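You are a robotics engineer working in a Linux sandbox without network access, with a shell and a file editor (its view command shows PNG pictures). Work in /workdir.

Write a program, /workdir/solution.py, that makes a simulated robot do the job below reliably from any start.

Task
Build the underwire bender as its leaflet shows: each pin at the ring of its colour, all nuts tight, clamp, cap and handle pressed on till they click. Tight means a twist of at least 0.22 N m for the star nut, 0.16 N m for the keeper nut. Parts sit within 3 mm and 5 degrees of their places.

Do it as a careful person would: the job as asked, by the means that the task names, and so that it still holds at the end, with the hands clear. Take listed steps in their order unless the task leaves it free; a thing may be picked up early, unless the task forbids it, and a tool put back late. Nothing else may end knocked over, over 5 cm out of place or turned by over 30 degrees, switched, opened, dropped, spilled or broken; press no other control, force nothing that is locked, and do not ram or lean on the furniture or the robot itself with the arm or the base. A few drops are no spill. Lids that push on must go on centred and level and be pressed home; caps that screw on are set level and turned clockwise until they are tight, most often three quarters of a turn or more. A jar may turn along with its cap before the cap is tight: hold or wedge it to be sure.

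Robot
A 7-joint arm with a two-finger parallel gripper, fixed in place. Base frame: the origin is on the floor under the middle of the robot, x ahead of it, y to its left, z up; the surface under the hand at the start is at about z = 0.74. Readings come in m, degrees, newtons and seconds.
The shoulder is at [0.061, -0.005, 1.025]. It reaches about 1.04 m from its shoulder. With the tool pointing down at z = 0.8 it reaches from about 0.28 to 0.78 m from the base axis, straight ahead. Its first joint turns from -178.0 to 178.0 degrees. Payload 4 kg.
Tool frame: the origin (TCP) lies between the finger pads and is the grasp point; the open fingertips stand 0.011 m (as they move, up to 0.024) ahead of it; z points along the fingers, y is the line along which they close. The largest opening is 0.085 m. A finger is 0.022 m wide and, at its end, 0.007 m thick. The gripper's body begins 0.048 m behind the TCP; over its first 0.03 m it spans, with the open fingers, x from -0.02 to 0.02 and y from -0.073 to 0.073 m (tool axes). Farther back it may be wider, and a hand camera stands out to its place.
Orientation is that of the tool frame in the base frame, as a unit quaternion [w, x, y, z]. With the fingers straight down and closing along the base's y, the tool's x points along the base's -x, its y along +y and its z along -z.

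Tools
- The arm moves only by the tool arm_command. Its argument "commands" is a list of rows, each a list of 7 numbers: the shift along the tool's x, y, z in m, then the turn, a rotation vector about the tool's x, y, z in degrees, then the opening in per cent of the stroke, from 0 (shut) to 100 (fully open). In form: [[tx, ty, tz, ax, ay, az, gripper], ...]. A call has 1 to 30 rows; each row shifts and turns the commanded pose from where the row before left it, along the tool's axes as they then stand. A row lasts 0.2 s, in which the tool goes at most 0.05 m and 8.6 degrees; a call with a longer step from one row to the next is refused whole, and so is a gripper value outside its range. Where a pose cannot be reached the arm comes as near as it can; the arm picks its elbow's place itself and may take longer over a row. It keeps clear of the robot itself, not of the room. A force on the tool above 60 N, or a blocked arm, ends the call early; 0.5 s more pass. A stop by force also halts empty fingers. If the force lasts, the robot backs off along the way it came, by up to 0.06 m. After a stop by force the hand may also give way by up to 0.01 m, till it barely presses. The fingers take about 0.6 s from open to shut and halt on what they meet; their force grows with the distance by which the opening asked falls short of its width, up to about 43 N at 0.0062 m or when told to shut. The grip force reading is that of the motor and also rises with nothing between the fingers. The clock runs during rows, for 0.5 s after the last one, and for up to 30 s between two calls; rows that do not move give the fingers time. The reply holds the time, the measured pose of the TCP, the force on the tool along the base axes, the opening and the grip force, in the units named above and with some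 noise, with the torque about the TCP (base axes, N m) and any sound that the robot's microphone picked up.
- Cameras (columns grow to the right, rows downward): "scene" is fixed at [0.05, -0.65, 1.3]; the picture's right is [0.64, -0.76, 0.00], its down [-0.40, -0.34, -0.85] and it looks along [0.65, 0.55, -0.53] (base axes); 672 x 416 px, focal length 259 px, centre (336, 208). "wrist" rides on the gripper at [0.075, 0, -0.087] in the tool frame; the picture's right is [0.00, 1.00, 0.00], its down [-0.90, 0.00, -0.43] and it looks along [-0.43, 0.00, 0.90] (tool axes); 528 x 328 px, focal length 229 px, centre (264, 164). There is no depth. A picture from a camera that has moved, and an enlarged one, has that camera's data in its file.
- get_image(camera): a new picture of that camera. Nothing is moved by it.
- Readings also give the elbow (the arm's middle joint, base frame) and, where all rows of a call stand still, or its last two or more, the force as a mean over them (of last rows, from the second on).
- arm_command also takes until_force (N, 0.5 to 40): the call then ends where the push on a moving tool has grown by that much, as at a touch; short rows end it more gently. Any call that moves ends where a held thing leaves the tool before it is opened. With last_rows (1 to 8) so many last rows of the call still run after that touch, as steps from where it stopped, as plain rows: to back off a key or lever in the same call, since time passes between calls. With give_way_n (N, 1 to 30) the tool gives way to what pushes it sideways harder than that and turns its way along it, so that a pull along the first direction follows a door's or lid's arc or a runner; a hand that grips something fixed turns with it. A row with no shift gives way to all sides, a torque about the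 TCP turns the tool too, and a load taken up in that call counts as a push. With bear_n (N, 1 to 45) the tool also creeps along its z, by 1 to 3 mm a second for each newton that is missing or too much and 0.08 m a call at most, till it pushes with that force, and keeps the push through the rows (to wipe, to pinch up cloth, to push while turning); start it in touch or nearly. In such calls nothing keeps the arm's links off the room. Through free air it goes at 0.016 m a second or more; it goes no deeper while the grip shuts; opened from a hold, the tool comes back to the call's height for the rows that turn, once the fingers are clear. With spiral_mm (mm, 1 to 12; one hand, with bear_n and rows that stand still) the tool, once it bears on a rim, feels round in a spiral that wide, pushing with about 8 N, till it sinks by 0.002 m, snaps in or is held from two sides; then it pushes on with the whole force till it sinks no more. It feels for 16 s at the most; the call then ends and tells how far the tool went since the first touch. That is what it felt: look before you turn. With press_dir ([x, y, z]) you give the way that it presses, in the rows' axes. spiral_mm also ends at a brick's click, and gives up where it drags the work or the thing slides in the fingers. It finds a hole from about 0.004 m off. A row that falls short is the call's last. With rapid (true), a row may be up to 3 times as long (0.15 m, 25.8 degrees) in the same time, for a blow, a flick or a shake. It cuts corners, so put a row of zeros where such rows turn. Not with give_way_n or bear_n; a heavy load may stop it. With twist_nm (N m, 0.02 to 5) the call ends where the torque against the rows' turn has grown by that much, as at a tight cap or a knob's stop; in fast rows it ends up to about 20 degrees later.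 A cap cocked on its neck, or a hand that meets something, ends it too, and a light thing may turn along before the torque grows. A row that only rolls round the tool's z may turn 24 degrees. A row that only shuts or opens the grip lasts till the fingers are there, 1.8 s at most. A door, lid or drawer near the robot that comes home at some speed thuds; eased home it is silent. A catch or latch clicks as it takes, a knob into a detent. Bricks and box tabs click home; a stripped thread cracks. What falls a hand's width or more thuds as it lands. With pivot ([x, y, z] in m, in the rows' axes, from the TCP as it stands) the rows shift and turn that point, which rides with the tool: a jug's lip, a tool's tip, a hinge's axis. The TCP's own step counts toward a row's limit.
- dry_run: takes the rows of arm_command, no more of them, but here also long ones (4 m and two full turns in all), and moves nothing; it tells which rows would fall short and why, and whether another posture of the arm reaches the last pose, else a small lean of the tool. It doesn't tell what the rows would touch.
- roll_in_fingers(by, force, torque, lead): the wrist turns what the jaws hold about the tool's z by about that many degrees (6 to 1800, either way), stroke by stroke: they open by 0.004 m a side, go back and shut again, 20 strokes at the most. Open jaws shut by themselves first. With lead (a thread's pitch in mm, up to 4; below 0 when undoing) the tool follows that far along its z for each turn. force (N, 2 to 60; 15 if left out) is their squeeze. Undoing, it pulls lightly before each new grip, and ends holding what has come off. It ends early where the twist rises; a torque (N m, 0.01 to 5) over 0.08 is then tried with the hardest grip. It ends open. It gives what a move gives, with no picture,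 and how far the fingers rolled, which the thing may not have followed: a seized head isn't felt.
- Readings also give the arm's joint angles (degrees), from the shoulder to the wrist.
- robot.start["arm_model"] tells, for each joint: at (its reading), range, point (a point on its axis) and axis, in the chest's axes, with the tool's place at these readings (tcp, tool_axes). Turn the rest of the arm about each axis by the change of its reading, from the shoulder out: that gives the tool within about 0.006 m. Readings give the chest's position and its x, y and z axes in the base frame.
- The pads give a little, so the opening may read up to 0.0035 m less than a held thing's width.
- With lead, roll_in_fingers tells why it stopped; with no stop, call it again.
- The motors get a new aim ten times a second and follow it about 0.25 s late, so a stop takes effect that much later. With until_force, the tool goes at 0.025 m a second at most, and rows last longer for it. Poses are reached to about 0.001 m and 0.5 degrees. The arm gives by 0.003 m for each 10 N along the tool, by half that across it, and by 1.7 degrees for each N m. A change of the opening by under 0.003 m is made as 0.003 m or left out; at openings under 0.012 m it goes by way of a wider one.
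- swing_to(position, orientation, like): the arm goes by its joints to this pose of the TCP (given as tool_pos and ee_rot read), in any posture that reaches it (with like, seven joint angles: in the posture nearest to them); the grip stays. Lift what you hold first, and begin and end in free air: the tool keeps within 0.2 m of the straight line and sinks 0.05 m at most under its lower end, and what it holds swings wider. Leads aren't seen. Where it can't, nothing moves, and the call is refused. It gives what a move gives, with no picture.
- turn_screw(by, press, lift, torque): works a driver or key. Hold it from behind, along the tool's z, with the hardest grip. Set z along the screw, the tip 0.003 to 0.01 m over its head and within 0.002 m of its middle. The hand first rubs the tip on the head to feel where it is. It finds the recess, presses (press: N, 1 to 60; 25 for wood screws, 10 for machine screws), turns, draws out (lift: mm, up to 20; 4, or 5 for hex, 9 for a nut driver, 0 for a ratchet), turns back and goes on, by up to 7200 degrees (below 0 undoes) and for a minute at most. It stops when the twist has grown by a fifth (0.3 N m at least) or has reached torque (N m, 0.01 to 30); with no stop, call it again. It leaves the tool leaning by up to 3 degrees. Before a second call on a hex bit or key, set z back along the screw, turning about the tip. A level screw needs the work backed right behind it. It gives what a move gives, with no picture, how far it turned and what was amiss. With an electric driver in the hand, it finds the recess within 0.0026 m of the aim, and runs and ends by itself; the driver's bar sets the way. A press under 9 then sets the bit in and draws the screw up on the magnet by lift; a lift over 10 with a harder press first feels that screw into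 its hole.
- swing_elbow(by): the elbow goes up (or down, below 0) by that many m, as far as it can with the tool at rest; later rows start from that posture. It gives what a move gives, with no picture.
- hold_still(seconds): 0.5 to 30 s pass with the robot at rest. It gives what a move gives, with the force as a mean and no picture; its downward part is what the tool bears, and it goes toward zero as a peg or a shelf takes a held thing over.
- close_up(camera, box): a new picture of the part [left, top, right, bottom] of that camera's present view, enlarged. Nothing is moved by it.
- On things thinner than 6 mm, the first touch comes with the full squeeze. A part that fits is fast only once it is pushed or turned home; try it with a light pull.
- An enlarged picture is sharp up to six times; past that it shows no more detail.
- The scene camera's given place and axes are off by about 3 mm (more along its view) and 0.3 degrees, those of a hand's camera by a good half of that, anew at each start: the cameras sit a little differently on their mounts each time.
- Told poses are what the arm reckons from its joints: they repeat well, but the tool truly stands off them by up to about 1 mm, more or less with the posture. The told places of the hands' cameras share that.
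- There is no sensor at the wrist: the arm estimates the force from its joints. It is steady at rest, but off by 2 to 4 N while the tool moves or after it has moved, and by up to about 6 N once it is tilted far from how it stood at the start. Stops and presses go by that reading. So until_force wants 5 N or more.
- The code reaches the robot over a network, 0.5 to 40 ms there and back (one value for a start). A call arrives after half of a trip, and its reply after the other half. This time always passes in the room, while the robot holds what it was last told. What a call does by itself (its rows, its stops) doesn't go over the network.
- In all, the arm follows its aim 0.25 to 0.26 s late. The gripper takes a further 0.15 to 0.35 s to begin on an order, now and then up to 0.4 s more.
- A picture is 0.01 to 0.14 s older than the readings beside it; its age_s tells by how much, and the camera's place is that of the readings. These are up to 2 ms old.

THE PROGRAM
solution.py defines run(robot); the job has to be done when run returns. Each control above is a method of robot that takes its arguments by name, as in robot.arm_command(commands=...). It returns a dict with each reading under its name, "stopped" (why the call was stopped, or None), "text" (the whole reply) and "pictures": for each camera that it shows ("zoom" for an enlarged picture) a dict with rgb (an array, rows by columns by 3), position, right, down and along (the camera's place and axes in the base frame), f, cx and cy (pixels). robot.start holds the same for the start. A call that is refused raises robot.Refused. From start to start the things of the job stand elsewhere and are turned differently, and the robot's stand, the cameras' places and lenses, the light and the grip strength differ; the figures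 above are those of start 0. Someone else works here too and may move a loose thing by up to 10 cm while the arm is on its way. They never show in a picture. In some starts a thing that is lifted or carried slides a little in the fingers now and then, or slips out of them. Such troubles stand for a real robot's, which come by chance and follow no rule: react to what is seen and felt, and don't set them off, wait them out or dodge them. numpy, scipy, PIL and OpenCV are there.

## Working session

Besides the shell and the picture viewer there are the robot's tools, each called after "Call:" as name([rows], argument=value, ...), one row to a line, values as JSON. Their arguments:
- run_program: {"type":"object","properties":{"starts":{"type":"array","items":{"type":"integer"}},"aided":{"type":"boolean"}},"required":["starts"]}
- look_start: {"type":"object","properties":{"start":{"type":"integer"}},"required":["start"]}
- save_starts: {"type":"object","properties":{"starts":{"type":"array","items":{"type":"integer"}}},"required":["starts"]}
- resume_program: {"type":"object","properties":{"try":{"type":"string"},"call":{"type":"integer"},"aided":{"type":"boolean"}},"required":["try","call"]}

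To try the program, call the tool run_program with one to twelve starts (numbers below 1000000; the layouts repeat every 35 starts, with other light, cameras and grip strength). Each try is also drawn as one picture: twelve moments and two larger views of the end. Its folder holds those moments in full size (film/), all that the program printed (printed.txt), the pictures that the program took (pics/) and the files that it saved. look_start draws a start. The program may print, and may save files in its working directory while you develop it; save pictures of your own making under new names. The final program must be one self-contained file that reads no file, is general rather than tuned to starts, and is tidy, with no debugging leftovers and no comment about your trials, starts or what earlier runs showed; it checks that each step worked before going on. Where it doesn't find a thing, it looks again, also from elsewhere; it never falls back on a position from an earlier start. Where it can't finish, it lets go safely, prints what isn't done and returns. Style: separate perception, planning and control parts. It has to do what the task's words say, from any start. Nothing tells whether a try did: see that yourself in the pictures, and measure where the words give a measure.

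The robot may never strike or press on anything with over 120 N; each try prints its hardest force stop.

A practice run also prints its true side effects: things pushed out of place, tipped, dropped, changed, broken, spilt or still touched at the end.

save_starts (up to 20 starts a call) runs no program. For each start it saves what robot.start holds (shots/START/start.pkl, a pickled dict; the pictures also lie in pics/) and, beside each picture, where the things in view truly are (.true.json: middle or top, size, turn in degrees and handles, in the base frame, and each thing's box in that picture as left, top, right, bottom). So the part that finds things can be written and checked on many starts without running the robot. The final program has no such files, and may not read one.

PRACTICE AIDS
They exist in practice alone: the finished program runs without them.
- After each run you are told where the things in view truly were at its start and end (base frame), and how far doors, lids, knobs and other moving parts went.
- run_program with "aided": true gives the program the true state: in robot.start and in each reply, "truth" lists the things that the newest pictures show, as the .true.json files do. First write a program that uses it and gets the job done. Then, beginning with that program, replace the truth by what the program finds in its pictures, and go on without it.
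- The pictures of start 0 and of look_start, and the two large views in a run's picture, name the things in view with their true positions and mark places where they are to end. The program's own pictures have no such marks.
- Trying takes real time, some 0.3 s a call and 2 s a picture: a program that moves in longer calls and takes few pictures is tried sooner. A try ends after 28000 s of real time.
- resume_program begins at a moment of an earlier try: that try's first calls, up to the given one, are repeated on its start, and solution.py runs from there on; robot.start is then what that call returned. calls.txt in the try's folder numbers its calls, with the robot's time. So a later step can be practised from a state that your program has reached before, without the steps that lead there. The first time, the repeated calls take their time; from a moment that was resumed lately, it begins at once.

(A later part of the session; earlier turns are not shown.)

```bash
cd /workdir; cat src/f_grasp.py
```

```text
FINGER_GAP = 4.0 * MM
HOVER = 50.0 * MM
TILTS = (0, 10, -10, 20, -20, 30, -30, 35, -35, 40, -40, 45, -45, 50, 55)
# Where the fingertips meet a part to shove it: on top or not, mm ahead and aside of its middle, share of its height, cost.
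SHOVE_CONTACTS = [(True, 0.0, 0.0, 0.8, 6.0),
                  *[(True, ahead, aside, 0.8, 12.0) for ahead, aside in ((6.0, 0.0), (0.0, 6.0), (0.0, -6.0))],
                  *[(False, 0.0, aside, height, abs(aside) + 20.0 * (height - 0.25))
                    for aside in (0.0, 10.0, -10.0) for height in (0.25, 0.78)]]


def hand_boxes(*openings):
    """Rows of (low corner, high corner) in the tool frame."""
    boxes = np.array([box for opening in openings for box in finger_boxes(opening)] + BODY_BOXES) * MM
    return np.stack([boxes[:, 0::2], boxes[:, 1::2]], 1)


def opening_for(pinch):
    return min(pinch.width * MM + 2.0 * FINGER_GAP, STROKE)


def pinch_boxes(pinch):
    """The room that the hand needs to shut on a part or to let it go."""
    return hand_boxes(pinch.width * MM, opening_for(pinch))


def load_box(shape, hold):
    points = carry(hold, shape.surface)
    return np.array([[points.min(0), points.max(0)]])


def spans(tool, boxes):
    """Lowest and highest coordinates of each box in the base frame."""
    middles, halves = carry(tool, boxes.mean(1)), (boxes[:, 1] - boxes[:, 0]) / 2.0 @ np.abs(tool[:3, :3]).T
    return middles - halves, middles + halves


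def clearance(tool, boxes, points, limit, above=-np.inf):
    """Least distance, up to the limit, from the boxes to those points that stand above a height."""
    low, high = spans(tool, boxes)
    least, most = low.min(0) - limit, high.max(0) + limit
    points = points[points[:, 2] > max(least[2], above)]
    points = points[((points > least) & (points < most)).all(1)]
    local, found = carry(inverse(tool), points).astype(np.float32), limit
    for box, bottom in zip(boxes.astype(np.float32), low[:, 2]):
        near = local[points[:, 2] > bottom - limit]
        if len(near):
            gaps = np.maximum(np.maximum(box[0] - near, near - box[1]), 0.0)
            found = min(found, float(np.sqrt(np.einsum("ij,ij->i", gaps, gaps).min())))
    return found


def pinches_of(part, makeshift):
    """A part's pinches. A round one on its side can also be taken by its ends or, as a makeshift, askew."""
    shape, found = part.shape, list(PINCHES[part.name])
    if shape.is_round and abs(part.pose[2, 2]) < 0.6:
        found.append(Pinch(tuple(shape.middle / MM), shape.size[2] / MM, 0.0, (0, 0, 1), cost=15.0))
        offsets = shape.edges(shape.middle + 10.0 * part.pose[2, :3], MM)[0] - shape.middle
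        for azimuth in range(0, 180, 15) if makeshift else []:
            across, aside, _ = turn("z", azimuth).T @ part.pose[:3, :3]
            extent = offsets[np.abs(offsets @ aside) < PAD_HALF_WIDTH] @ across
            middle = shape.middle + (extent.min() + extent.max()) / 2.0 * across
            found.append(Pinch(tuple(middle / MM), np.ptp(extent) / MM, 0.0, tuple(across), cost=60.0))
    return found


def closing_lines(pinch, pose):
    """The directions, none of them steep, along which the jaws meet the faces squarely."""
    if pinch.across is None and abs(pose[2, 2]) > 0.96:
        return [turn("z", azimuth)[:, 1] for azimuth in range(0, 360, 10)]
    across = unit(np.cross(pose[:3, 2], UP)) if pinch.across is None else pose[:3, :3] @ pinch.across
    across = unit(across * (1.0, 1.0, abs(across[2]) > 0.15))
    return [across, -across] if abs(across[2]) < 0.6 else []


def pinch_poses(pinch, shape, pose, line, tilts, deepest=1.0):
    """The tool's poses for a pinch: the pads cover the faces and stay off whatever the part rests on."""
    point, tip, depth = carry(pose, np.array(pinch.point) * MM), fingertip(pinch.width * MM), pinch.depth * MM
    ahead = unit(np.cross(line, UP))
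    axes = np.column_stack([ahead, line, np.cross(ahead, line)])
    if pose[2, 2] < 0.96:
        depth = min(((point - carry(pose, shape.surface)) @ axes[:, 2]).max() - 1.5 * MM, 12.0 * MM)
    poses = []
    for tilt in tilts:
        rotation = tool_rotation(0.0, tilt)
        anchor = rotation @ (-PAD_HALF_WIDTH * np.clip(tilt / 50.0, -1.0, 1.0), 0.0, tip)
        lowest = rotation @ (-PAD_HALF_WIDTH * np.sign(tilt), 0.0, tip)
        poses.append(frame(point - axes @ (anchor[0], 0.0, min(depth, deepest) + lowest[2]), axes @ rotation))
    return poses


def settled(shape, pose, floor):
    """The pose that a part takes when it is let go nearly upright or nearly lying."""
    excess = np.radians(lean_of(pose) - 90.0 * round(lean_of(pose) / 90.0))
    pose = nudged(pose, np.array([0.0, 0.0, 0.0, *(excess * unit(np.cross(pose[:3, 2], UP)))]), carry(pose, shape.middle))
    return shifted(pose, (floor - carry(pose, shape.surface)[:, 2].min()) * UP)


def squared_up(hold, pinch):
    """A part's pose in the tool frame once the closing pads have centred and squared it."""
    point = carry(hold, np.array(pinch.point) * MM)
    if pinch.across is None:
        axis = hold[:3, 2]
        step = np.cross(axis, unit(axis * (1.0, 0.0, 1.0)))
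    else:
        across = unit(hold[:3, :3] @ pinch.across)
        step = np.cross(across, (0.0, np.sign(across[1]), 0.0))
    return nudged(hold, np.array([0.0, -point[1], 0.0, *step]), point)


@dataclass
class Move:
    """A way to take a part and to set it down."""
    pinch: Pinch
    pick: np.ndarray
    hold: np.ndarray
    place: np.ndarray
    cost: float
    placing: callable       # gives (cost, place) for a pinch and a hold

    @property
    def opening(self):
        return opening_for(self.pinch)


@dataclass
class Shove:
    """A stroke of the shut fingertips, which are set on a part to drag it or behind it to push it."""
    start: np.ndarray
    stroke: np.ndarray
    drags: bool
    cost: float


class Planner:
    """Chooses grasps, places and routes that the arm can reach and that keep the hand clear."""
    AMPLE, LEAST, ROUTE_GAP, CARRY_HEIGHT = 9.0 * MM, 1.5 * MM, 14.0 * MM, 26.0 * MM

    def __init__(self, reach, bench):
        self.reach, self.bench = reach, bench
        self.failures = []      # (part, tool pose) of grasps and shoves that are not to be repeated

    def posture_costs(self, tools, rise):
        """What each pose costs the arm, there and that much higher up."""
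        tools = np.array(tools)
        raised = tools.copy()
        raised[:, 2, 3] += rise
        slack = np.minimum(self.reach.slack(tools), self.reach.slack(raised))
        lean = np.degrees(np.arccos(np.clip(-tools[:, 2, 2], -1.0, 1.0)))
        wrist = self.reach.joints(tools)[:, 6]
        costs = (lean / 12.0) ** 2 + (wrist / 100.0) ** 2 + 0.02 * np.maximum(16.0 - slack, 0.0) ** 2
        return np.where(slack > 0.0, costs, np.inf)

    def crowding(self, tool, boxes, points):
        """What the hand's nearness to other things costs at a grasp."""
        bottoms = spans(tool, boxes)[0][:, 2]
        pads, body = bottoms[:-len(BODY_BOXES)].min(), bottoms[-len(BODY_BOXES):].min()
        gap = clearance(tool, boxes, points, self.AMPLE, min(pads, body - 2.0 * self.AMPLE))
        if pads < self.bench.z + 0.3 * MM or body < self.bench.z + 2.0 * self.AMPLE or gap < self.LEAST:
            return np.inf
        return 0.5 * ((self.AMPLE - gap) / MM) ** 2

    def cheapest(self, tools, costs, boxes, points):
        best = (np.inf, None)
        for index in np.argsort(costs):
            if costs[index] >= best[0]:
                break
            total = costs[index] + self.crowding(tools[index], boxes, points)
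            if total < best[0]:
                best = (total, tools[index])
        return best

    def _failures_at(self, part, tools):
        """How often the hand has been at a part in vain from about each of these poses."""
        counts = np.zeros(len(tools))
        for failed in (tool for other, tool in self.failures if other is part):
            near = np.linalg.norm(tools[:, :3, 3] - failed[:3, 3], axis=1) < 10.0 * MM
            counts += near & (np.abs(tools[:, :3, 1] @ failed[:3, 1]) > np.cos(np.radians(12.0)))
        return counts

    def grasps(self, part, makeshift=False):
        """(cost, pinch, tool pose) of the grasps within reach, the cheapest first; makeshifts may be off centre."""
        depths = [(0.0, 1.0)] + [(8.0, 3.5 * MM)] * bool(part.pose[2, 2] < 0.96)
        found = [(pinch.cost + cost, pinch, tool) for pinch in pinches_of(part, makeshift)
                 for line in closing_lines(pinch, part.pose) for cost, deepest in depths
                 for tool in pinch_poses(pinch, part.shape, part.pose, line, TILTS, deepest)]
        found += [(cost + 40.0, pinch, shifted(tool, aside * unit(np.cross(tool[:3, 1], UP)))) for cost, pinch, tool in found
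                  if makeshift and tool[2, 2] < -0.9 for aside in (-6.0 * MM, 6.0 * MM)]
        if not found:
            return []
        tools = np.array([tool for _, _, tool in found])
        efforts = self.posture_costs(tools, HOVER) + 40.0 * self._failures_at(part, tools)
        return sorted(((cost + effort, pinch, tool) for effort, (cost, pinch, tool) in zip(efforts, found) if effort < np.inf),
                      key=lambda grasp: grasp[0])

    def seating(self, part, seat, rise, most_lean, pinch, hold):
        """(cost, tool pose) of the best way to bring a held part to its seat; where no lean is allowed, in line with the hand."""
        if most_lean == 0.0 and np.linalg.norm(hold[:2, 3]) > 1.8 * MM:
            return np.inf, None
        spins = range(0, 360, 10) if part.is_round else [0]
        tools = np.array([seat @ flat(0, 0, 0, spin) for spin in spins]) @ inverse(hold)
        costs = self.posture_costs(tools, rise)
        costs[(-tools[:, 2, 2] < np.cos(np.radians(most_lean + 0.5))) | (np.abs(tools[:, 2, 1]) > 0.1)] = np.inf
        return self.cheapest(tools, costs, pinch_boxes(pinch), self.bench.obstacles(part))

    def parking(self, part, berths, lean, pinch, hold):
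        """(cost, tool pose) of the best way to leave a held part in one of the berths, upright (lean 0) or lying (90).

        A squat part may be let go a little askew and a little over the bench; it drops into place by itself.
        """
        shape, boxes, tools, costs = part.shape, pinch_boxes(pinch), [], []
        leeway = 0.4 * abs(np.degrees(np.arctan2(shape.size[0], shape.size[2])) - lean) if part.is_round else 3.0
        excess = (np.degrees(np.arctan2(hold[0, 2], -hold[2, 2])) + 2.5) % 5.0 - 2.5
        for tilt in np.arange(min(TILTS), max(TILTS) + 1.0, 5.0) + excess:
            tool = frame(rotation=tool_rotation(0.0, tilt))
            tool = flat(0.0, 0.0, 0.0, -heading((tool @ hold)[:3, 2]) if lean else 0.0) @ tool
            askew, bottom = abs(lean_of(tool @ hold) - lean), carry(tool @ hold, shape.surface)[:, 2].min()
            drop = max(bottom + MM - spans(tool, boxes[:-len(BODY_BOXES)])[0][:, 2].min(), 0.0)
            if askew <= leeway and drop < 6.0 * MM:
                tool = shifted(tool, np.append(-carry(tool @ hold, shape.middle)[:2], drop - bottom))
                tools += [berth @ tool for _, berth in berths]
                costs += [cost + 15.0 * (askew / leeway) ** 2 + 0.5 * (drop / MM) ** 2 for cost, berth in berths]
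        if not tools:
            return np.inf, None
        return self.cheapest(tools, costs + self.posture_costs(tools, HOVER), boxes, self.bench.obstacles(part))

    def move(self, part, placing, makeshift=False):
        """The cheapest way to take a part and to set it down, or None."""
        points, own = self.bench.obstacles(part), part.points
        best, known = Move(None, None, None, None, np.inf, placing), {}
        for cost, pinch, tool in self.grasps(part, makeshift):
            if cost >= best.cost:
                break
            hold = squared_up(inverse(tool) @ part.pose, pinch)
            key = (pinch, *np.round(hold[:3, 2:] if part.is_round else hold[:3], 3).ravel())
            if cost + known.get(key, (0.0,))[0] >= best.cost:
                continue
            cost += self.crowding(tool, pinch_boxes(pinch), points)
            if cost < best.cost and clearance(tool, hand_boxes(opening_for(pinch)), own, MM) >= 0.8 * MM:
                known[key] = known.get(key) or placing(pinch, hold)
                if cost + known[key][0] < best.cost:
                    best = Move(pinch, tool, hold, known[key][1], cost + known[key][0], placing)
        return best if best.cost < np.inf else None

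    def spots(self, part, near):
        """(cost, point) of a few free places on the bench where the arm works at ease."""
        grid = np.mgrid[-0.36:0.36:0.012, -0.24:0.12:0.012].reshape(2, -1).T
        points = carry(self.bench.origin, np.column_stack([grid, np.zeros(len(grid))]))
        inside = [inset(self.bench.top, point) for point in points]
        planned = [carry(self.bench.seat(step), SHAPES[step.name].surface) for step in STEPS if step.carrier is None]
        room = cKDTree(np.vstack([self.bench.obstacles(part), *planned])[:, :2]).query(points[:, :2], distance_upper_bound=0.2)[0]
        room = np.minimum(np.minimum(room, inside), 0.2) - part.shape.size.max() / 2.0
        costs = (np.maximum(0.045 - room, 0.0) / 0.01) ** 2 + np.linalg.norm(points - near, axis=1) / 0.2
        costs += (np.maximum(np.abs(self.reach.radius(points) - 0.5) - 0.08, 0.0) / 0.02) ** 2
        costs[room < 0.012] = np.inf
        found = []
        while len(found) < 4 and costs.min() < np.inf:
            index = costs.argmin()
            found.append((costs[index], points[index]))
            costs[np.linalg.norm(points - points[index], axis=1) < 0.06] = np.inf
        return found

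    def parkings(self, part, near, may_stand):
        """Ways to leave a part on a free place, the better first: upright, then lying ready to be stood up.

        A berth is a frame on the bench; the top end of a part that lies in it points along its x.
        """
        berths = [(cost, flat(*spot, yaw)) for cost, spot in self.spots(part, near) for yaw in range(0, 360, 10)]
        if may_stand:
            yield partial(self.parking, part, berths, 0.0)
        if part.is_round:
            pinch, points, rest = PINCHES[part.name][0], self.bench.obstacles(part), attitudes(part.name, True)[1]
            tool, = pinch_poses(pinch, part.shape, rest, np.array([0.0, -1.0, 0.0]), [50.0])
            tools = [berth @ tool for _, berth in berths]
            efforts = [effort if effort == np.inf else effort + self.crowding(tool, pinch_boxes(pinch), points)
                       for effort, tool in zip(self.posture_costs(tools, HOVER), tools)]
            berths = [(cost + min(effort, 60.0), berth) for (cost, berth), effort in zip(berths, efforts)]
            yield partial(self.parking, part, berths, 90.0)

    def _ease(self, part, points):
        """The cost of the best grasp of a part among these obstacles."""
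        best = np.inf
        for cost, pinch, tool in self.grasps(part):
            if cost >= best:
                break
            best = min(best, cost + self.crowding(tool, pinch_boxes(pinch), points))
        return best

    def neighbours(self, points, within):
        """The loose parts of the kit that lie so near to some points, the nearest first."""
        tree = cKDTree(points[:, :2])
        found = [(tree.query(part.points[:, :2], distance_upper_bound=within)[0].min(), part)
                 for part in self.bench.located() if part.name in PINCHES and not part.seated]
        return [part for distance, part in sorted(found, key=lambda pair: pair[0]) if distance < within]

    def shut_in(self, step):
        """The loose parts that are in the way of a step, or would be hard to get at once it is done."""
        added = carry(self.bench.seat(step), SHAPES[step.name].surface)

        def is_hemmed(part):
            points = self.bench.obstacles(part)
            return self._ease(part, np.vstack([points, added])) > max(self._ease(part, points) + 6.0, 18.0)

        touching = self.neighbours(added, 4.0 * MM)
        return [part for part in self.neighbours(added, 0.07) if part.name != step.name and (part in touching or is_hemmed(part))]

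    def staging(self, part):
        """A move that leaves a part easier to take, or None; a pin is only stood on its tip if it stands already."""
        placings = self.parkings(part, part.middle, part.name not in PINS or lean_of(part.pose) < 10.0)
        return next(filter(None, (self.move(part, placing, makeshift=True) for placing in placings)), None)

    def _strokes(self, part, way, points):
        """Ever longer level shifts of a part in one direction, as far as it runs clear and stays well on the bench."""
        low, high = np.percentile(part.points[:, 2], (0, 100))
        walls = carry(inverse(part.pose), points[(points[:, 2] > low + 2.5 * MM) & (points[:, 2] < high)])

        def is_free(stroke):
            jammed = part.shape.contains(walls - stroke @ part.pose[:3, :3], 1.2 * MM).any()
            return not jammed and inset(self.bench.top, part.middle + stroke) > 0.07

        return list(itertools.takewhile(is_free, np.outer(np.arange(5.0, 101.0, 5.0) * MM, way)))

    def _shoves_along(self, part, way, points):
        """The shoves in one direction for which both the part and the hand have room."""
        own, boxes, strokes = part.points, hand_boxes(0.0), self._strokes(part, way, points)
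        low, high = np.percentile(own[:, 2], (0, 100))
        for contact, swerve, tilt in itertools.product(SHOVE_CONTACTS * (len(strokes) > 2), range(0, 360, 90), (0, 20, -20, 35)):
            drags, ahead, aside, height, cost = contact
            tool = frame(rotation=tool_rotation(heading(way) + swerve, tilt))
            place = part.middle + (ahead * way + aside * np.cross(UP, way)) * MM - fingertip(0.0) * tool[:3, 2]
            tool[:3, 3] = *place[:2], low + height * (high - low) - spans(tool, boxes)[0][:, 2].min()
            while clearance(tool, boxes[:-len(BODY_BOXES)], own, 2.0 * MM) < (0.5 if drags else 2.0) * MM:
                tool = shifted(tool, MM * (UP if drags else -2.0 * way))
            tools = np.array([tool] + [shifted(tool, stroke) for stroke in strokes])
            efforts = self.posture_costs(tools, HOVER)
            cost += efforts[0] + self.crowding(tool, boxes, points) + 40.0 * self._failures_at(part, tools[:1])[0]
            for stroke, end, effort in zip(strokes, tools[1:], efforts[1:]):
                if cost + effort == np.inf or self.crowding(end, boxes, points) == np.inf:
                    break
                yield Shove(tool, stroke, drags, cost + 0.2 * np.linalg.norm(stroke) / MM)

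    def shove(self, part):
        """The shove that leaves a hemmed-in part easiest to take or else freest, never deeper under something; or None."""
        points, own, shoves = self.bench.obstacles(part), part.points, {}
        points = points[np.linalg.norm(points - part.middle, axis=1) < 0.3]
        tall = cKDTree(points[points[:, 2] > part.middle[2], :2])
        for azimuth in np.arange(0.0, 360.0, 22.5):
            for shove in self._shoves_along(part, self.bench.plate[:3, :3] @ turn("z", azimuth)[:, 0], points):
                key = azimuth, round(np.linalg.norm(shove.stroke) / MM)
                if key[1] in (15, 30, 50, 75, 100) and (key not in shoves or shove.cost < shoves[key].cost):
                    shoves[key] = shove
        best, cover = (np.inf, None), np.mean(tall.query(own[:, :2])[0] < 2.0 * MM)
        for shove in sorted(shoves.values(), key=lambda shove: shove.cost):
            room = np.minimum(tall.query((own + shove.stroke)[:, :2])[0], 0.05)
            if shove.cost < best[0] and np.mean(room < 2.0 * MM) < cover + 0.05:
                ease = self._ease(Part(part.name, shifted(part.pose, shove.stroke)), points)
                best = min(best, (shove.cost + min(ease, 300.0 - 4.0 * room.mean() / MM), shove), key=lambda pair: pair[0])
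        return best[1]

    def pressing(self, part):
        """A tool pose that sets the shut fingertips on top of a part, or None."""
        top = carry(part.pose, part.shape.box[1] * UP)
        rotations = [tool_rotation(azimuth, tilt) for azimuth in range(0, 360, 10) for tilt in (0, 10, -10, 20)]
        tools = [frame(top - fingertip(0.0) * rotation[:, 2], rotation) for rotation in rotations]
        return self.cheapest(tools, self.posture_costs(tools, HOVER), hand_boxes(0.0), self.bench.obstacles(part))[1]

    def viewpoints(self, spot, height, count):
        """Up to so many tool poses from which the camera looks at a spot from about that height, each from another side."""
        tools, costs = [], []
        for slant, swerve, drop in itertools.product(range(-35, 45, 5), range(-120, 121, 30), (0.0, 0.04, -0.04)):
            rotation = tool_rotation(yaw_of(self.bench.plate) + 90.0 + swerve, CAMERA_TILT + slant)
            along = rotation @ MOUNT[:3, 2]
            tools.append(frame(spot + along * (height - drop) / along[2] - rotation @ MOUNT[:3, 3], rotation))
            costs.append((slant / 15.0) ** 2 + (swerve / 30.0) ** 2 + abs(drop - 0.005) / 0.04)
        costs, sights = np.where(self.reach.slack(tools) > 8.0, costs, np.inf), np.array(tools)[:, :3, :3] @ MOUNT[:3, 2]
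        boxes, points, found = hand_boxes(STROKE), self.bench.obstacles(), []
        while len(found) < count and costs.min() < np.inf:
            index = costs.argmin()
            costs[index] = np.inf
            is_high = spans(tools[index], boxes)[0][:, 2].min() > self.bench.z + 0.03
            if is_high and clearance(tools[index], boxes, points, 0.025) >= 0.025:
                found.append(tools[index])
                costs += 60.0 * np.exp(-(np.linalg.norm(sights - sights[index], axis=1) / 0.3) ** 2)
        return found

    def _way_out(self, end, level, pull, upright):
        """Two poses: straight up toward a level as far as the arm goes, then on that level, drawn in and perhaps upright."""
        steps = [shifted(end, share * (level - end[2, 3]) * UP) for share in np.linspace(0.0, 1.0, 6)]
        slack = self.reach.slack(steps)
        above = steps[np.flatnonzero(slack >= min(slack[0], 0.0) - 2.0)[-1]]
        radius = self.reach.radius(end[:3, 3])
        point = self.reach.at_radius(steps[-1][:3, 3], max(radius - pull, min(radius + pull, 0.45)))
        return above, frame(point, tool_rotation(tool_angles(end)[0]) if upright else end[:3, :3])

    def route(self, start, goal, boxes, low=False):
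        """Waypoints up, across and down, as straight as keeps the hand and its load clear; a low route follows the ground."""
        points, least_slack = self.bench.obstacles(), min(0.0, self.reach.slack([start, goal]).min()) - 4.0
        hang = min(spans(frame(rotation=end[:3, :3]), boxes)[0][:, 2].min() for end in (start, goal))
        lowest = max(start[2, 3], goal[2, 3], self.bench.z + self.ROUTE_GAP - hang)
        ways = itertools.product((0.0, 0.015, 0.03, 0.05, 0.08, 0.12, 0.2), (0.0, 0.05, 0.1, 0.2), (False, True))
        for rise, pull, upright in sorted(ways, key=lambda way: way[0] + 0.7 * way[1] + 0.03 * way[2]):
            out, back = (self._way_out(end, lowest + rise, pull, upright) for end in (start, goal))
            corners = [*out, *back[::-1]]
            path = corners[:1] + [pose for a, b in zip(corners, corners[1:])
                                  if not np.allclose(a, b) for pose in self.reach.blend(a, b)]
            if self.reach.slack(path).min() > least_slack and self._is_clear(path, boxes, points):
                return [*(self._sagged([start, *path, goal], boxes, points) if low else path), goal]
        raise Trouble("there is no clear way for the hand")

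    def _sagged(self, path, boxes, points):
        """The path between its ends, lowered wherever there is room, so that a part which slips has not far to fall."""
        heights = np.array([tool[2, 3] for tool in path])
        for index, tool in enumerate(path[1:-1], 1):
            drops = np.arange(0.0, spans(tool, boxes)[0][:, 2].min() - self.bench.z - self.CARRY_HEIGHT, 8.0 * MM)[1:]
            lowered = (shifted(tool, -drop * UP) for drop in drops)
            for pose in itertools.takewhile(lambda pose: clearance(pose, boxes, points, self.ROUTE_GAP) >= self.ROUTE_GAP
                                            and self.reach.slack([pose])[0] > 0.0, lowered):
                heights[index] = pose[2, 3]
        run = np.cumsum([0.0] + [np.linalg.norm((b - a)[:2, 3]) + 0.001 * gap_between(a, b)[1] for a, b in zip(path, path[1:])])
        heights = (heights - np.maximum(np.abs(run[:, None] - run) - 0.015, 0.0)).max(1)
        return [shifted(tool, min(height - tool[2, 3], 0.0) * UP) for tool, height in zip(path[1:-1], heights[1:-1])]

    def _is_clear(self, path, boxes, points):
        """Whether a path keeps its distance; it may begin and end nearer to things than that."""
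        ends = [(end[:3, 3], clearance(end, boxes, points, self.ROUTE_GAP)) for end in (path[0], path[-1])]
        for tool in path:
            wanted = min(max(gap - MM, 3.0 * MM) + 0.1 * np.linalg.norm(tool[:3, 3] - place) for place, gap in ends)
            wanted = min(wanted, self.ROUTE_GAP)
            if clearance(tool, boxes, points, wanted) < wanted or spans(tool, boxes)[0][:, 2].min() < self.bench.z + 8.0 * MM:
                return False
        return True
```

```bash
cd /workdir; cat src/e_plan.py src/g_control.py
```

```text
# ======================================================================== planning

def tool_rotation(azimuth, tilt=0.0, roll=0.0):
    """Fingers down with the camera toward the azimuth; a positive tilt leans the fingers that way."""
    return turn("z", azimuth) @ turn("y", -tilt) @ turn("x", 180.0 + roll)


def tool_angles(pose):
    azimuth, pitch, roll = Rotation.from_matrix(pose[:3, :3] @ turn("x", 180.0)).as_euler("ZYX", degrees=True)
    return np.array([azimuth, -pitch, roll])


class Reach:
    """The arm's kinematics in its elbow-up posture."""

    def __init__(self, start):
        chest = frame(start["chest position"], np.array(start["chest axes"]).T)
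        points = carry(chest, start["arm_model"]["point"])
        self.shoulder = np.array([*points[0, :2], points[1, 2]])
        self.upper, self.fore = np.linalg.norm(points[3] - points[1]), np.linalg.norm(points[5] - points[3])
        self.hand = np.linalg.norm(carry(chest, start["arm_model"]["tcp"]) - points[5])

    def bearing(self, point):
        return np.degrees(np.arctan2(point[1] - self.shoulder[1], point[0] - self.shoulder[0]))

    def radius(self, point):
        return np.linalg.norm(np.asarray(point)[..., :2] - self.shoulder[:2], axis=-1)

    def joints(self, poses):
        """Joint angles for an array of tool poses; the elbow's is negative where they are too far."""
        poses = np.asarray(poses)
        wrist = poses[:, :3, 3] - self.hand * poses[:, :3, 2] - self.shoulder
        span, a, b = np.linalg.norm(wrist, axis=1), self.upper, self.fore
        base = np.arctan2(wrist[:, 1], wrist[:, 0])
        elbow = np.arccos(np.clip((span ** 2 - a * a - b * b) / (2 * a * b), -1.0, 1.0))
        shoulder = np.arccos(wrist[:, 2] / span) - np.arctan2(b * np.sin(elbow), a + b * np.cos(elbow))
        forearm = Rotation.from_euler("ZY", np.column_stack([base, shoulder + elbow])).as_matrix()
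        rest = forearm.transpose(0, 2, 1) @ poses[:, :3, :3] @ turn("z", 180.0)
        return np.degrees(np.column_stack([
            base, shoulder, 0.0 * base, np.where(span < a + b, elbow, -1.0), -np.arctan2(rest[:, 1, 2], rest[:, 0, 2]),
            np.arccos(np.clip(rest[:, 2, 2], -1.0, 1.0)), -np.arctan2(rest[:, 2, 1], -rest[:, 2, 0])]))

    def slack(self, poses):
        """Degrees left to the nearest joint limit or singular posture."""
        q = self.joints(poses)
        return np.min([170.0 - np.abs(q[:, 0]), q[:, 1] - 6.0, q[:, 3] - 14.0, 141.0 - q[:, 3], 105.0 - np.abs(q[:, 4]),
                       q[:, 5] - 12.0, 114.0 - q[:, 5], 158.0 - np.abs(q[:, 6])], axis=0)

    def at_radius(self, point, radius):
        """The point moved toward or away from the arm's base."""
        return point + (radius - self.radius(point)) * unit((point - self.shoulder) * (1.0, 1.0, 0.0))

    def blend(self, start, goal):
        """Poses along a line that bows round the base; the wrist turns the way that stays inside its range."""
        ends = [tool_angles(pose) for pose in (start, goal)]
        for angles, pose in zip(ends, (start, goal)):
            bearing = self.bearing(pose[:3, 3])
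            angles[0] = bearing + wrapped(angles[0] - bearing)
        way, least = goal[:3, 3] - start[:3, 3], min(self.radius(start[:3, 3]), self.radius(goal[:3, 3]), 0.42)
        count = int(max(np.linalg.norm(way) / 0.02, np.linalg.norm(ends[1] - ends[0]) / 4.0)) + 1
        poses = []
        for share in np.arange(1, count + 1) / count:
            point = start[:3, 3] + share * way
            angles = ends[0] + share * (ends[1] - ends[0])
            poses.append(frame(self.at_radius(point, max(self.radius(point), least)), tool_rotation(*angles)))
        return poses


# ======================================================================== control

class Arm:
    """The robot's controls, in terms of tool poses in the base frame."""
    ROW_TURN, ROWS = 8.2, 30

    def __init__(self, robot):
        self.robot, self.reach = robot, Reach(robot.start)
        self.mount, self.opening, self.clicks = MOUNT, STROKE, 0
        self._read(robot.start)
        self.aim = self.pose
        picture = robot.start["pictures"]["wrist"]
        self.focal, self.frame_size = picture["f"], np.array(picture["rgb"].shape[1::-1], float)

    def _read(self, reply):
        w, x, y, z = reply["ee_rot"]
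        self.pose = frame(reply["tool_pos"], Rotation.from_quat([x, y, z, w]).as_matrix())
        self.width, self.force, self.twist = reply["grip_width"], np.array(reply["force"]), reply["moment"][2]
        self.joints, self.stopped = reply["joint angles"], reply["stopped"]
        self.clicks += any(word in str(reply.get("heard")) for word in ("snap", "click"))

    def call(self, control, **arguments):
        try:
            reply = getattr(self.robot, control)(**arguments)
        except self.robot.Refused as refusal:
            raise Trouble(f"{control} was refused: {refusal}") from refusal
        if "tool_pos" in reply:
            self._read(reply)
        return reply

    @property
    def holding(self):
        return self.opening == 0.0 and self.width > 2.0 * MM

    @property
    def row_shift(self):
        """The longest step; parts are carried gently."""
        return 0.025 if self.holding else 0.045

    def _row(self, shift=(0.0, 0.0, 0.0), rotation=(0.0, 0.0, 0.0)):
        return [float(value) for value in (*shift, *rotation, 100.0 * self.opening / STROKE)]

    def _rows(self, waypoints):
        """Rows through the waypoints, with the pose that each leads to; short hops are joined."""
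        rows, at = [], self.aim
        for index, goal in enumerate(waypoints):
            if len(waypoints) > index + 1 and self._on_the_way(at, goal, waypoints[index + 1]):
                continue
            distance, angle = gap_between(at, goal)
            count = max(int(np.ceil(max(distance / self.row_shift, angle / self.ROW_TURN))), 1)
            shift = (goal[:3, 3] - at[:3, 3]) / count
            rotation = Rotation.from_matrix(at[:3, :3].T @ goal[:3, :3]).as_rotvec() / count
            for _ in range(count):
                row = self._row(at[:3, :3].T @ shift, np.degrees(rotation))
                at = frame(at[:3, 3] + shift, at[:3, :3] @ cv2.Rodrigues(rotation)[0])
                rows.append((row, at))
        return rows

    def _on_the_way(self, at, via, goal):
        distance, angle = gap_between(at, goal)
        detour = gap_between(at, via)[0] + gap_between(via, goal)[0] - distance
        return distance < self.row_shift and angle < self.ROW_TURN and detour < 0.1 * MM

    def _off_aim(self, distance, angle):
        return np.any(np.greater(gap_between(self.aim, self.pose), (distance, angle)))

    def follow(self, waypoints, rest=0, **options):
        """Moves through the waypoints and rests for so many rows; tells whether it came to the end of them."""
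        rows = self._rows(waypoints)
        rows += [(self._row(), rows[-1][1])] * rest
        for first in range(0, len(rows), self.ROWS):
            batch = rows[first:first + self.ROWS]
            reply = self.call("arm_command", commands=[row for row, _ in batch], **options)
            self.aim = batch[-1][1]
            if not self.stopped and any(key.startswith("out of reach") for key in reply) and self._off_aim(3.0 * MM, 2.0):
                self.stopped = "out of reach"
            if self.stopped:
                self.aim = self.pose
                return False
        return True

    def glide(self, waypoints, rest=3):
        """A move through free air, after which the reckoned aim is trimmed to the readings."""
        went = self.follow(waypoints, rest)
        if went and self._off_aim(8.0 * MM, 5.0):
            self.call("hold_still", seconds=1.0)
        arrived = went and not self._off_aim(8.0 * MM, 5.0)
        if not arrived or (rest and self._off_aim(1.2 * MM, 0.8)):
            self.aim = self.pose
        if not arrived:
            raise Trouble(f"a free move fell short ({self.stopped or 'it lags'})")

    def rise(self, height):
        self.glide([shifted(self.aim, height * UP)], rest=0)

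    def trim(self, goal):
        """Takes out the small level offset that a move leaves."""
        for _ in range(3):
            offset = (goal[:3, 3] - self.pose[:3, 3]) * (1.0, 1.0, 0.0)
            if np.linalg.norm(offset) < 0.35 * MM:
                return
            self.glide([shifted(self.aim, offset)], rest=2)

    def feel_down(self, z, force):
        """Goes straight down to a height or till it touches; gives how far above that height it ends."""
        self.follow([shifted(self.aim, (z - self.pose[2, 3]) * UP)], until_force=force)
        return self.pose[2, 3] - z

    def _down(self):
        return [float(value) for value in -self.pose[2, :3]]

    def spiral(self, width):
        """Feels round for a hole, bearing straight down."""
        self.call("arm_command", commands=[self._row()] * 5, bear_n=10.0, spiral_mm=width / MM, press_dir=self._down())
        self.aim = self.pose

    def sweep(self, stroke, bearing):
        """A slow, level stroke that ends early where something resists; with a force, it bears down on its way."""
        options = dict(bear_n=bearing, press_dir=self._down()) if bearing else {}
        self.follow([shifted(self.aim, stroke)], until_force=12.0 + bearing, **options)
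        self.aim = self.pose

    def push_till_click(self, most):
        """Bears down harder and harder, till something clicks or up to that force, and eases off."""
        before, idle = self.clicks, self.force[2]
        for _ in range(20):
            went = self.follow([shifted(self.aim, -2.2 * MM * UP)], rest=2)
            if not went or self.clicks > before or self.force[2] - min(idle, 3.0) > most:
                break
        self.follow([shifted(self.aim, (self.pose[2, 3] + 2.0 * MM - self.aim[2, 3]) * UP)], rest=1)

    def roll(self, degrees, lead, torque):
        """Turns a nut stroke by stroke and ends open; tells whether the torque was reached."""
        self.call("roll_in_fingers", by=float(degrees), lead=lead, torque=torque)
        self.aim, self.opening = self.pose, self.width
        return "rose to the torque" in str(self.stopped)

    def _twist_after(self, degrees):
        """Turns about the tool's axis and gives the mean of a few readings of the torque about the vertical."""
        self.follow([self.aim @ flat(0.0, 0.0, 0.0, degrees)], rest=2)
        return np.mean([self.twist] + [self.call("hold_still", seconds=0.5)["moment"][2] for _ in range(2)])

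    def wring(self, least, most):
        """A last, slow stroke on a nut with the hardest grip, till the fingers slip or the torque is the most allowed.

        Tells whether the torque rose over the least; it is measured against a stroke with open fingers.
        """
        opening, peak = self.opening, 0.0
        self.glide([self.aim @ flat(0.0, 0.0, 0.0, -60.0)], rest=0)
        idle = np.mean([self._twist_after(5.0) for _ in range(3)])
        self.grip(0.0)
        for _ in range(10):
            twist = self._twist_after(5.0) - idle
            peak = max(peak, twist)
            if peak > most or (peak > 1.4 * least and twist < peak - least):
                break
        self.grip(opening)
        return peak > least

    def grip(self, opening):
        self.opening = float(np.clip(opening, 0.0, STROKE))
        self.call("arm_command", commands=[self._row()])

    def unwind(self):
        """Turns the last joint back to the middle of its range."""
        self.glide([self.aim @ flat(0.0, 0.0, 0.0, share * self.joints[6]) for share in (0.25, 0.5, 0.75, 1.0)], rest=0)

    def ease_posture(self, bench_origin):
        """Brings the elbow up and the wrist back to where the planner takes them to be."""
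        _, shoulder, swivel, _, forearm, wrist, hand = self.joints
        if shoulder < -10.0 or abs(swivel) > 60.0 or abs(forearm) > 140.0 or wrist < 0.0 or abs(hand) > 168.0:
            self.stand_by(self.reach.bearing(bench_origin[:3, 3]), bench_origin[2, 3])
        elif abs(swivel) > 20.0:
            self.call("swing_elbow", by=0.3)

    def stand_by(self, bearing, floor):
        """Goes up and takes an easy posture, looking down from high over the bench."""
        place = self.reach.shoulder + turn("z", bearing) @ (0.42, 0.0, 0.0)
        pose = frame((*place[:2], floor + 0.36), tool_rotation(bearing, CAMERA_TILT))
        self.follow([shifted(self.aim, max(pose[2, 3] - self.aim[2, 3], 0.0) * UP)])
        x, y, z, w = Rotation.from_matrix(pose[:3, :3]).as_quat().tolist()
        self.call("swing_to", position=pose[:3, 3].tolist(), orientation=[w, x, y, z],
                  like=self.reach.joints([pose])[0].tolist())
        self.aim = self.pose

    def look(self, point=None, span=None):
        """A wrist picture; with a point and a span (m), enlarged to show that much around it."""
        zoom, size = 1.0, self.frame_size
        if span is not None:
            local = carry(inverse(self.pose @ self.mount), point)
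            zoom = float(np.clip(size[1] * local[2] / (self.focal * span), 1.0, 6.0))
        if zoom > 1.1:
            half = size / zoom / 2.0
            middle = np.clip(size / 2.0 + self.focal * local[:2] / local[2], half, size - half)
            picture = self.call("close_up", camera="wrist", box=[*(middle - half).tolist(), *(middle + half).tolist()])
            return View(picture["pictures"]["zoom"], self.pose, self.mount, self.width)
        return View(self.call("get_image", camera="wrist")["pictures"]["wrist"], self.pose, self.mount, self.width)
```

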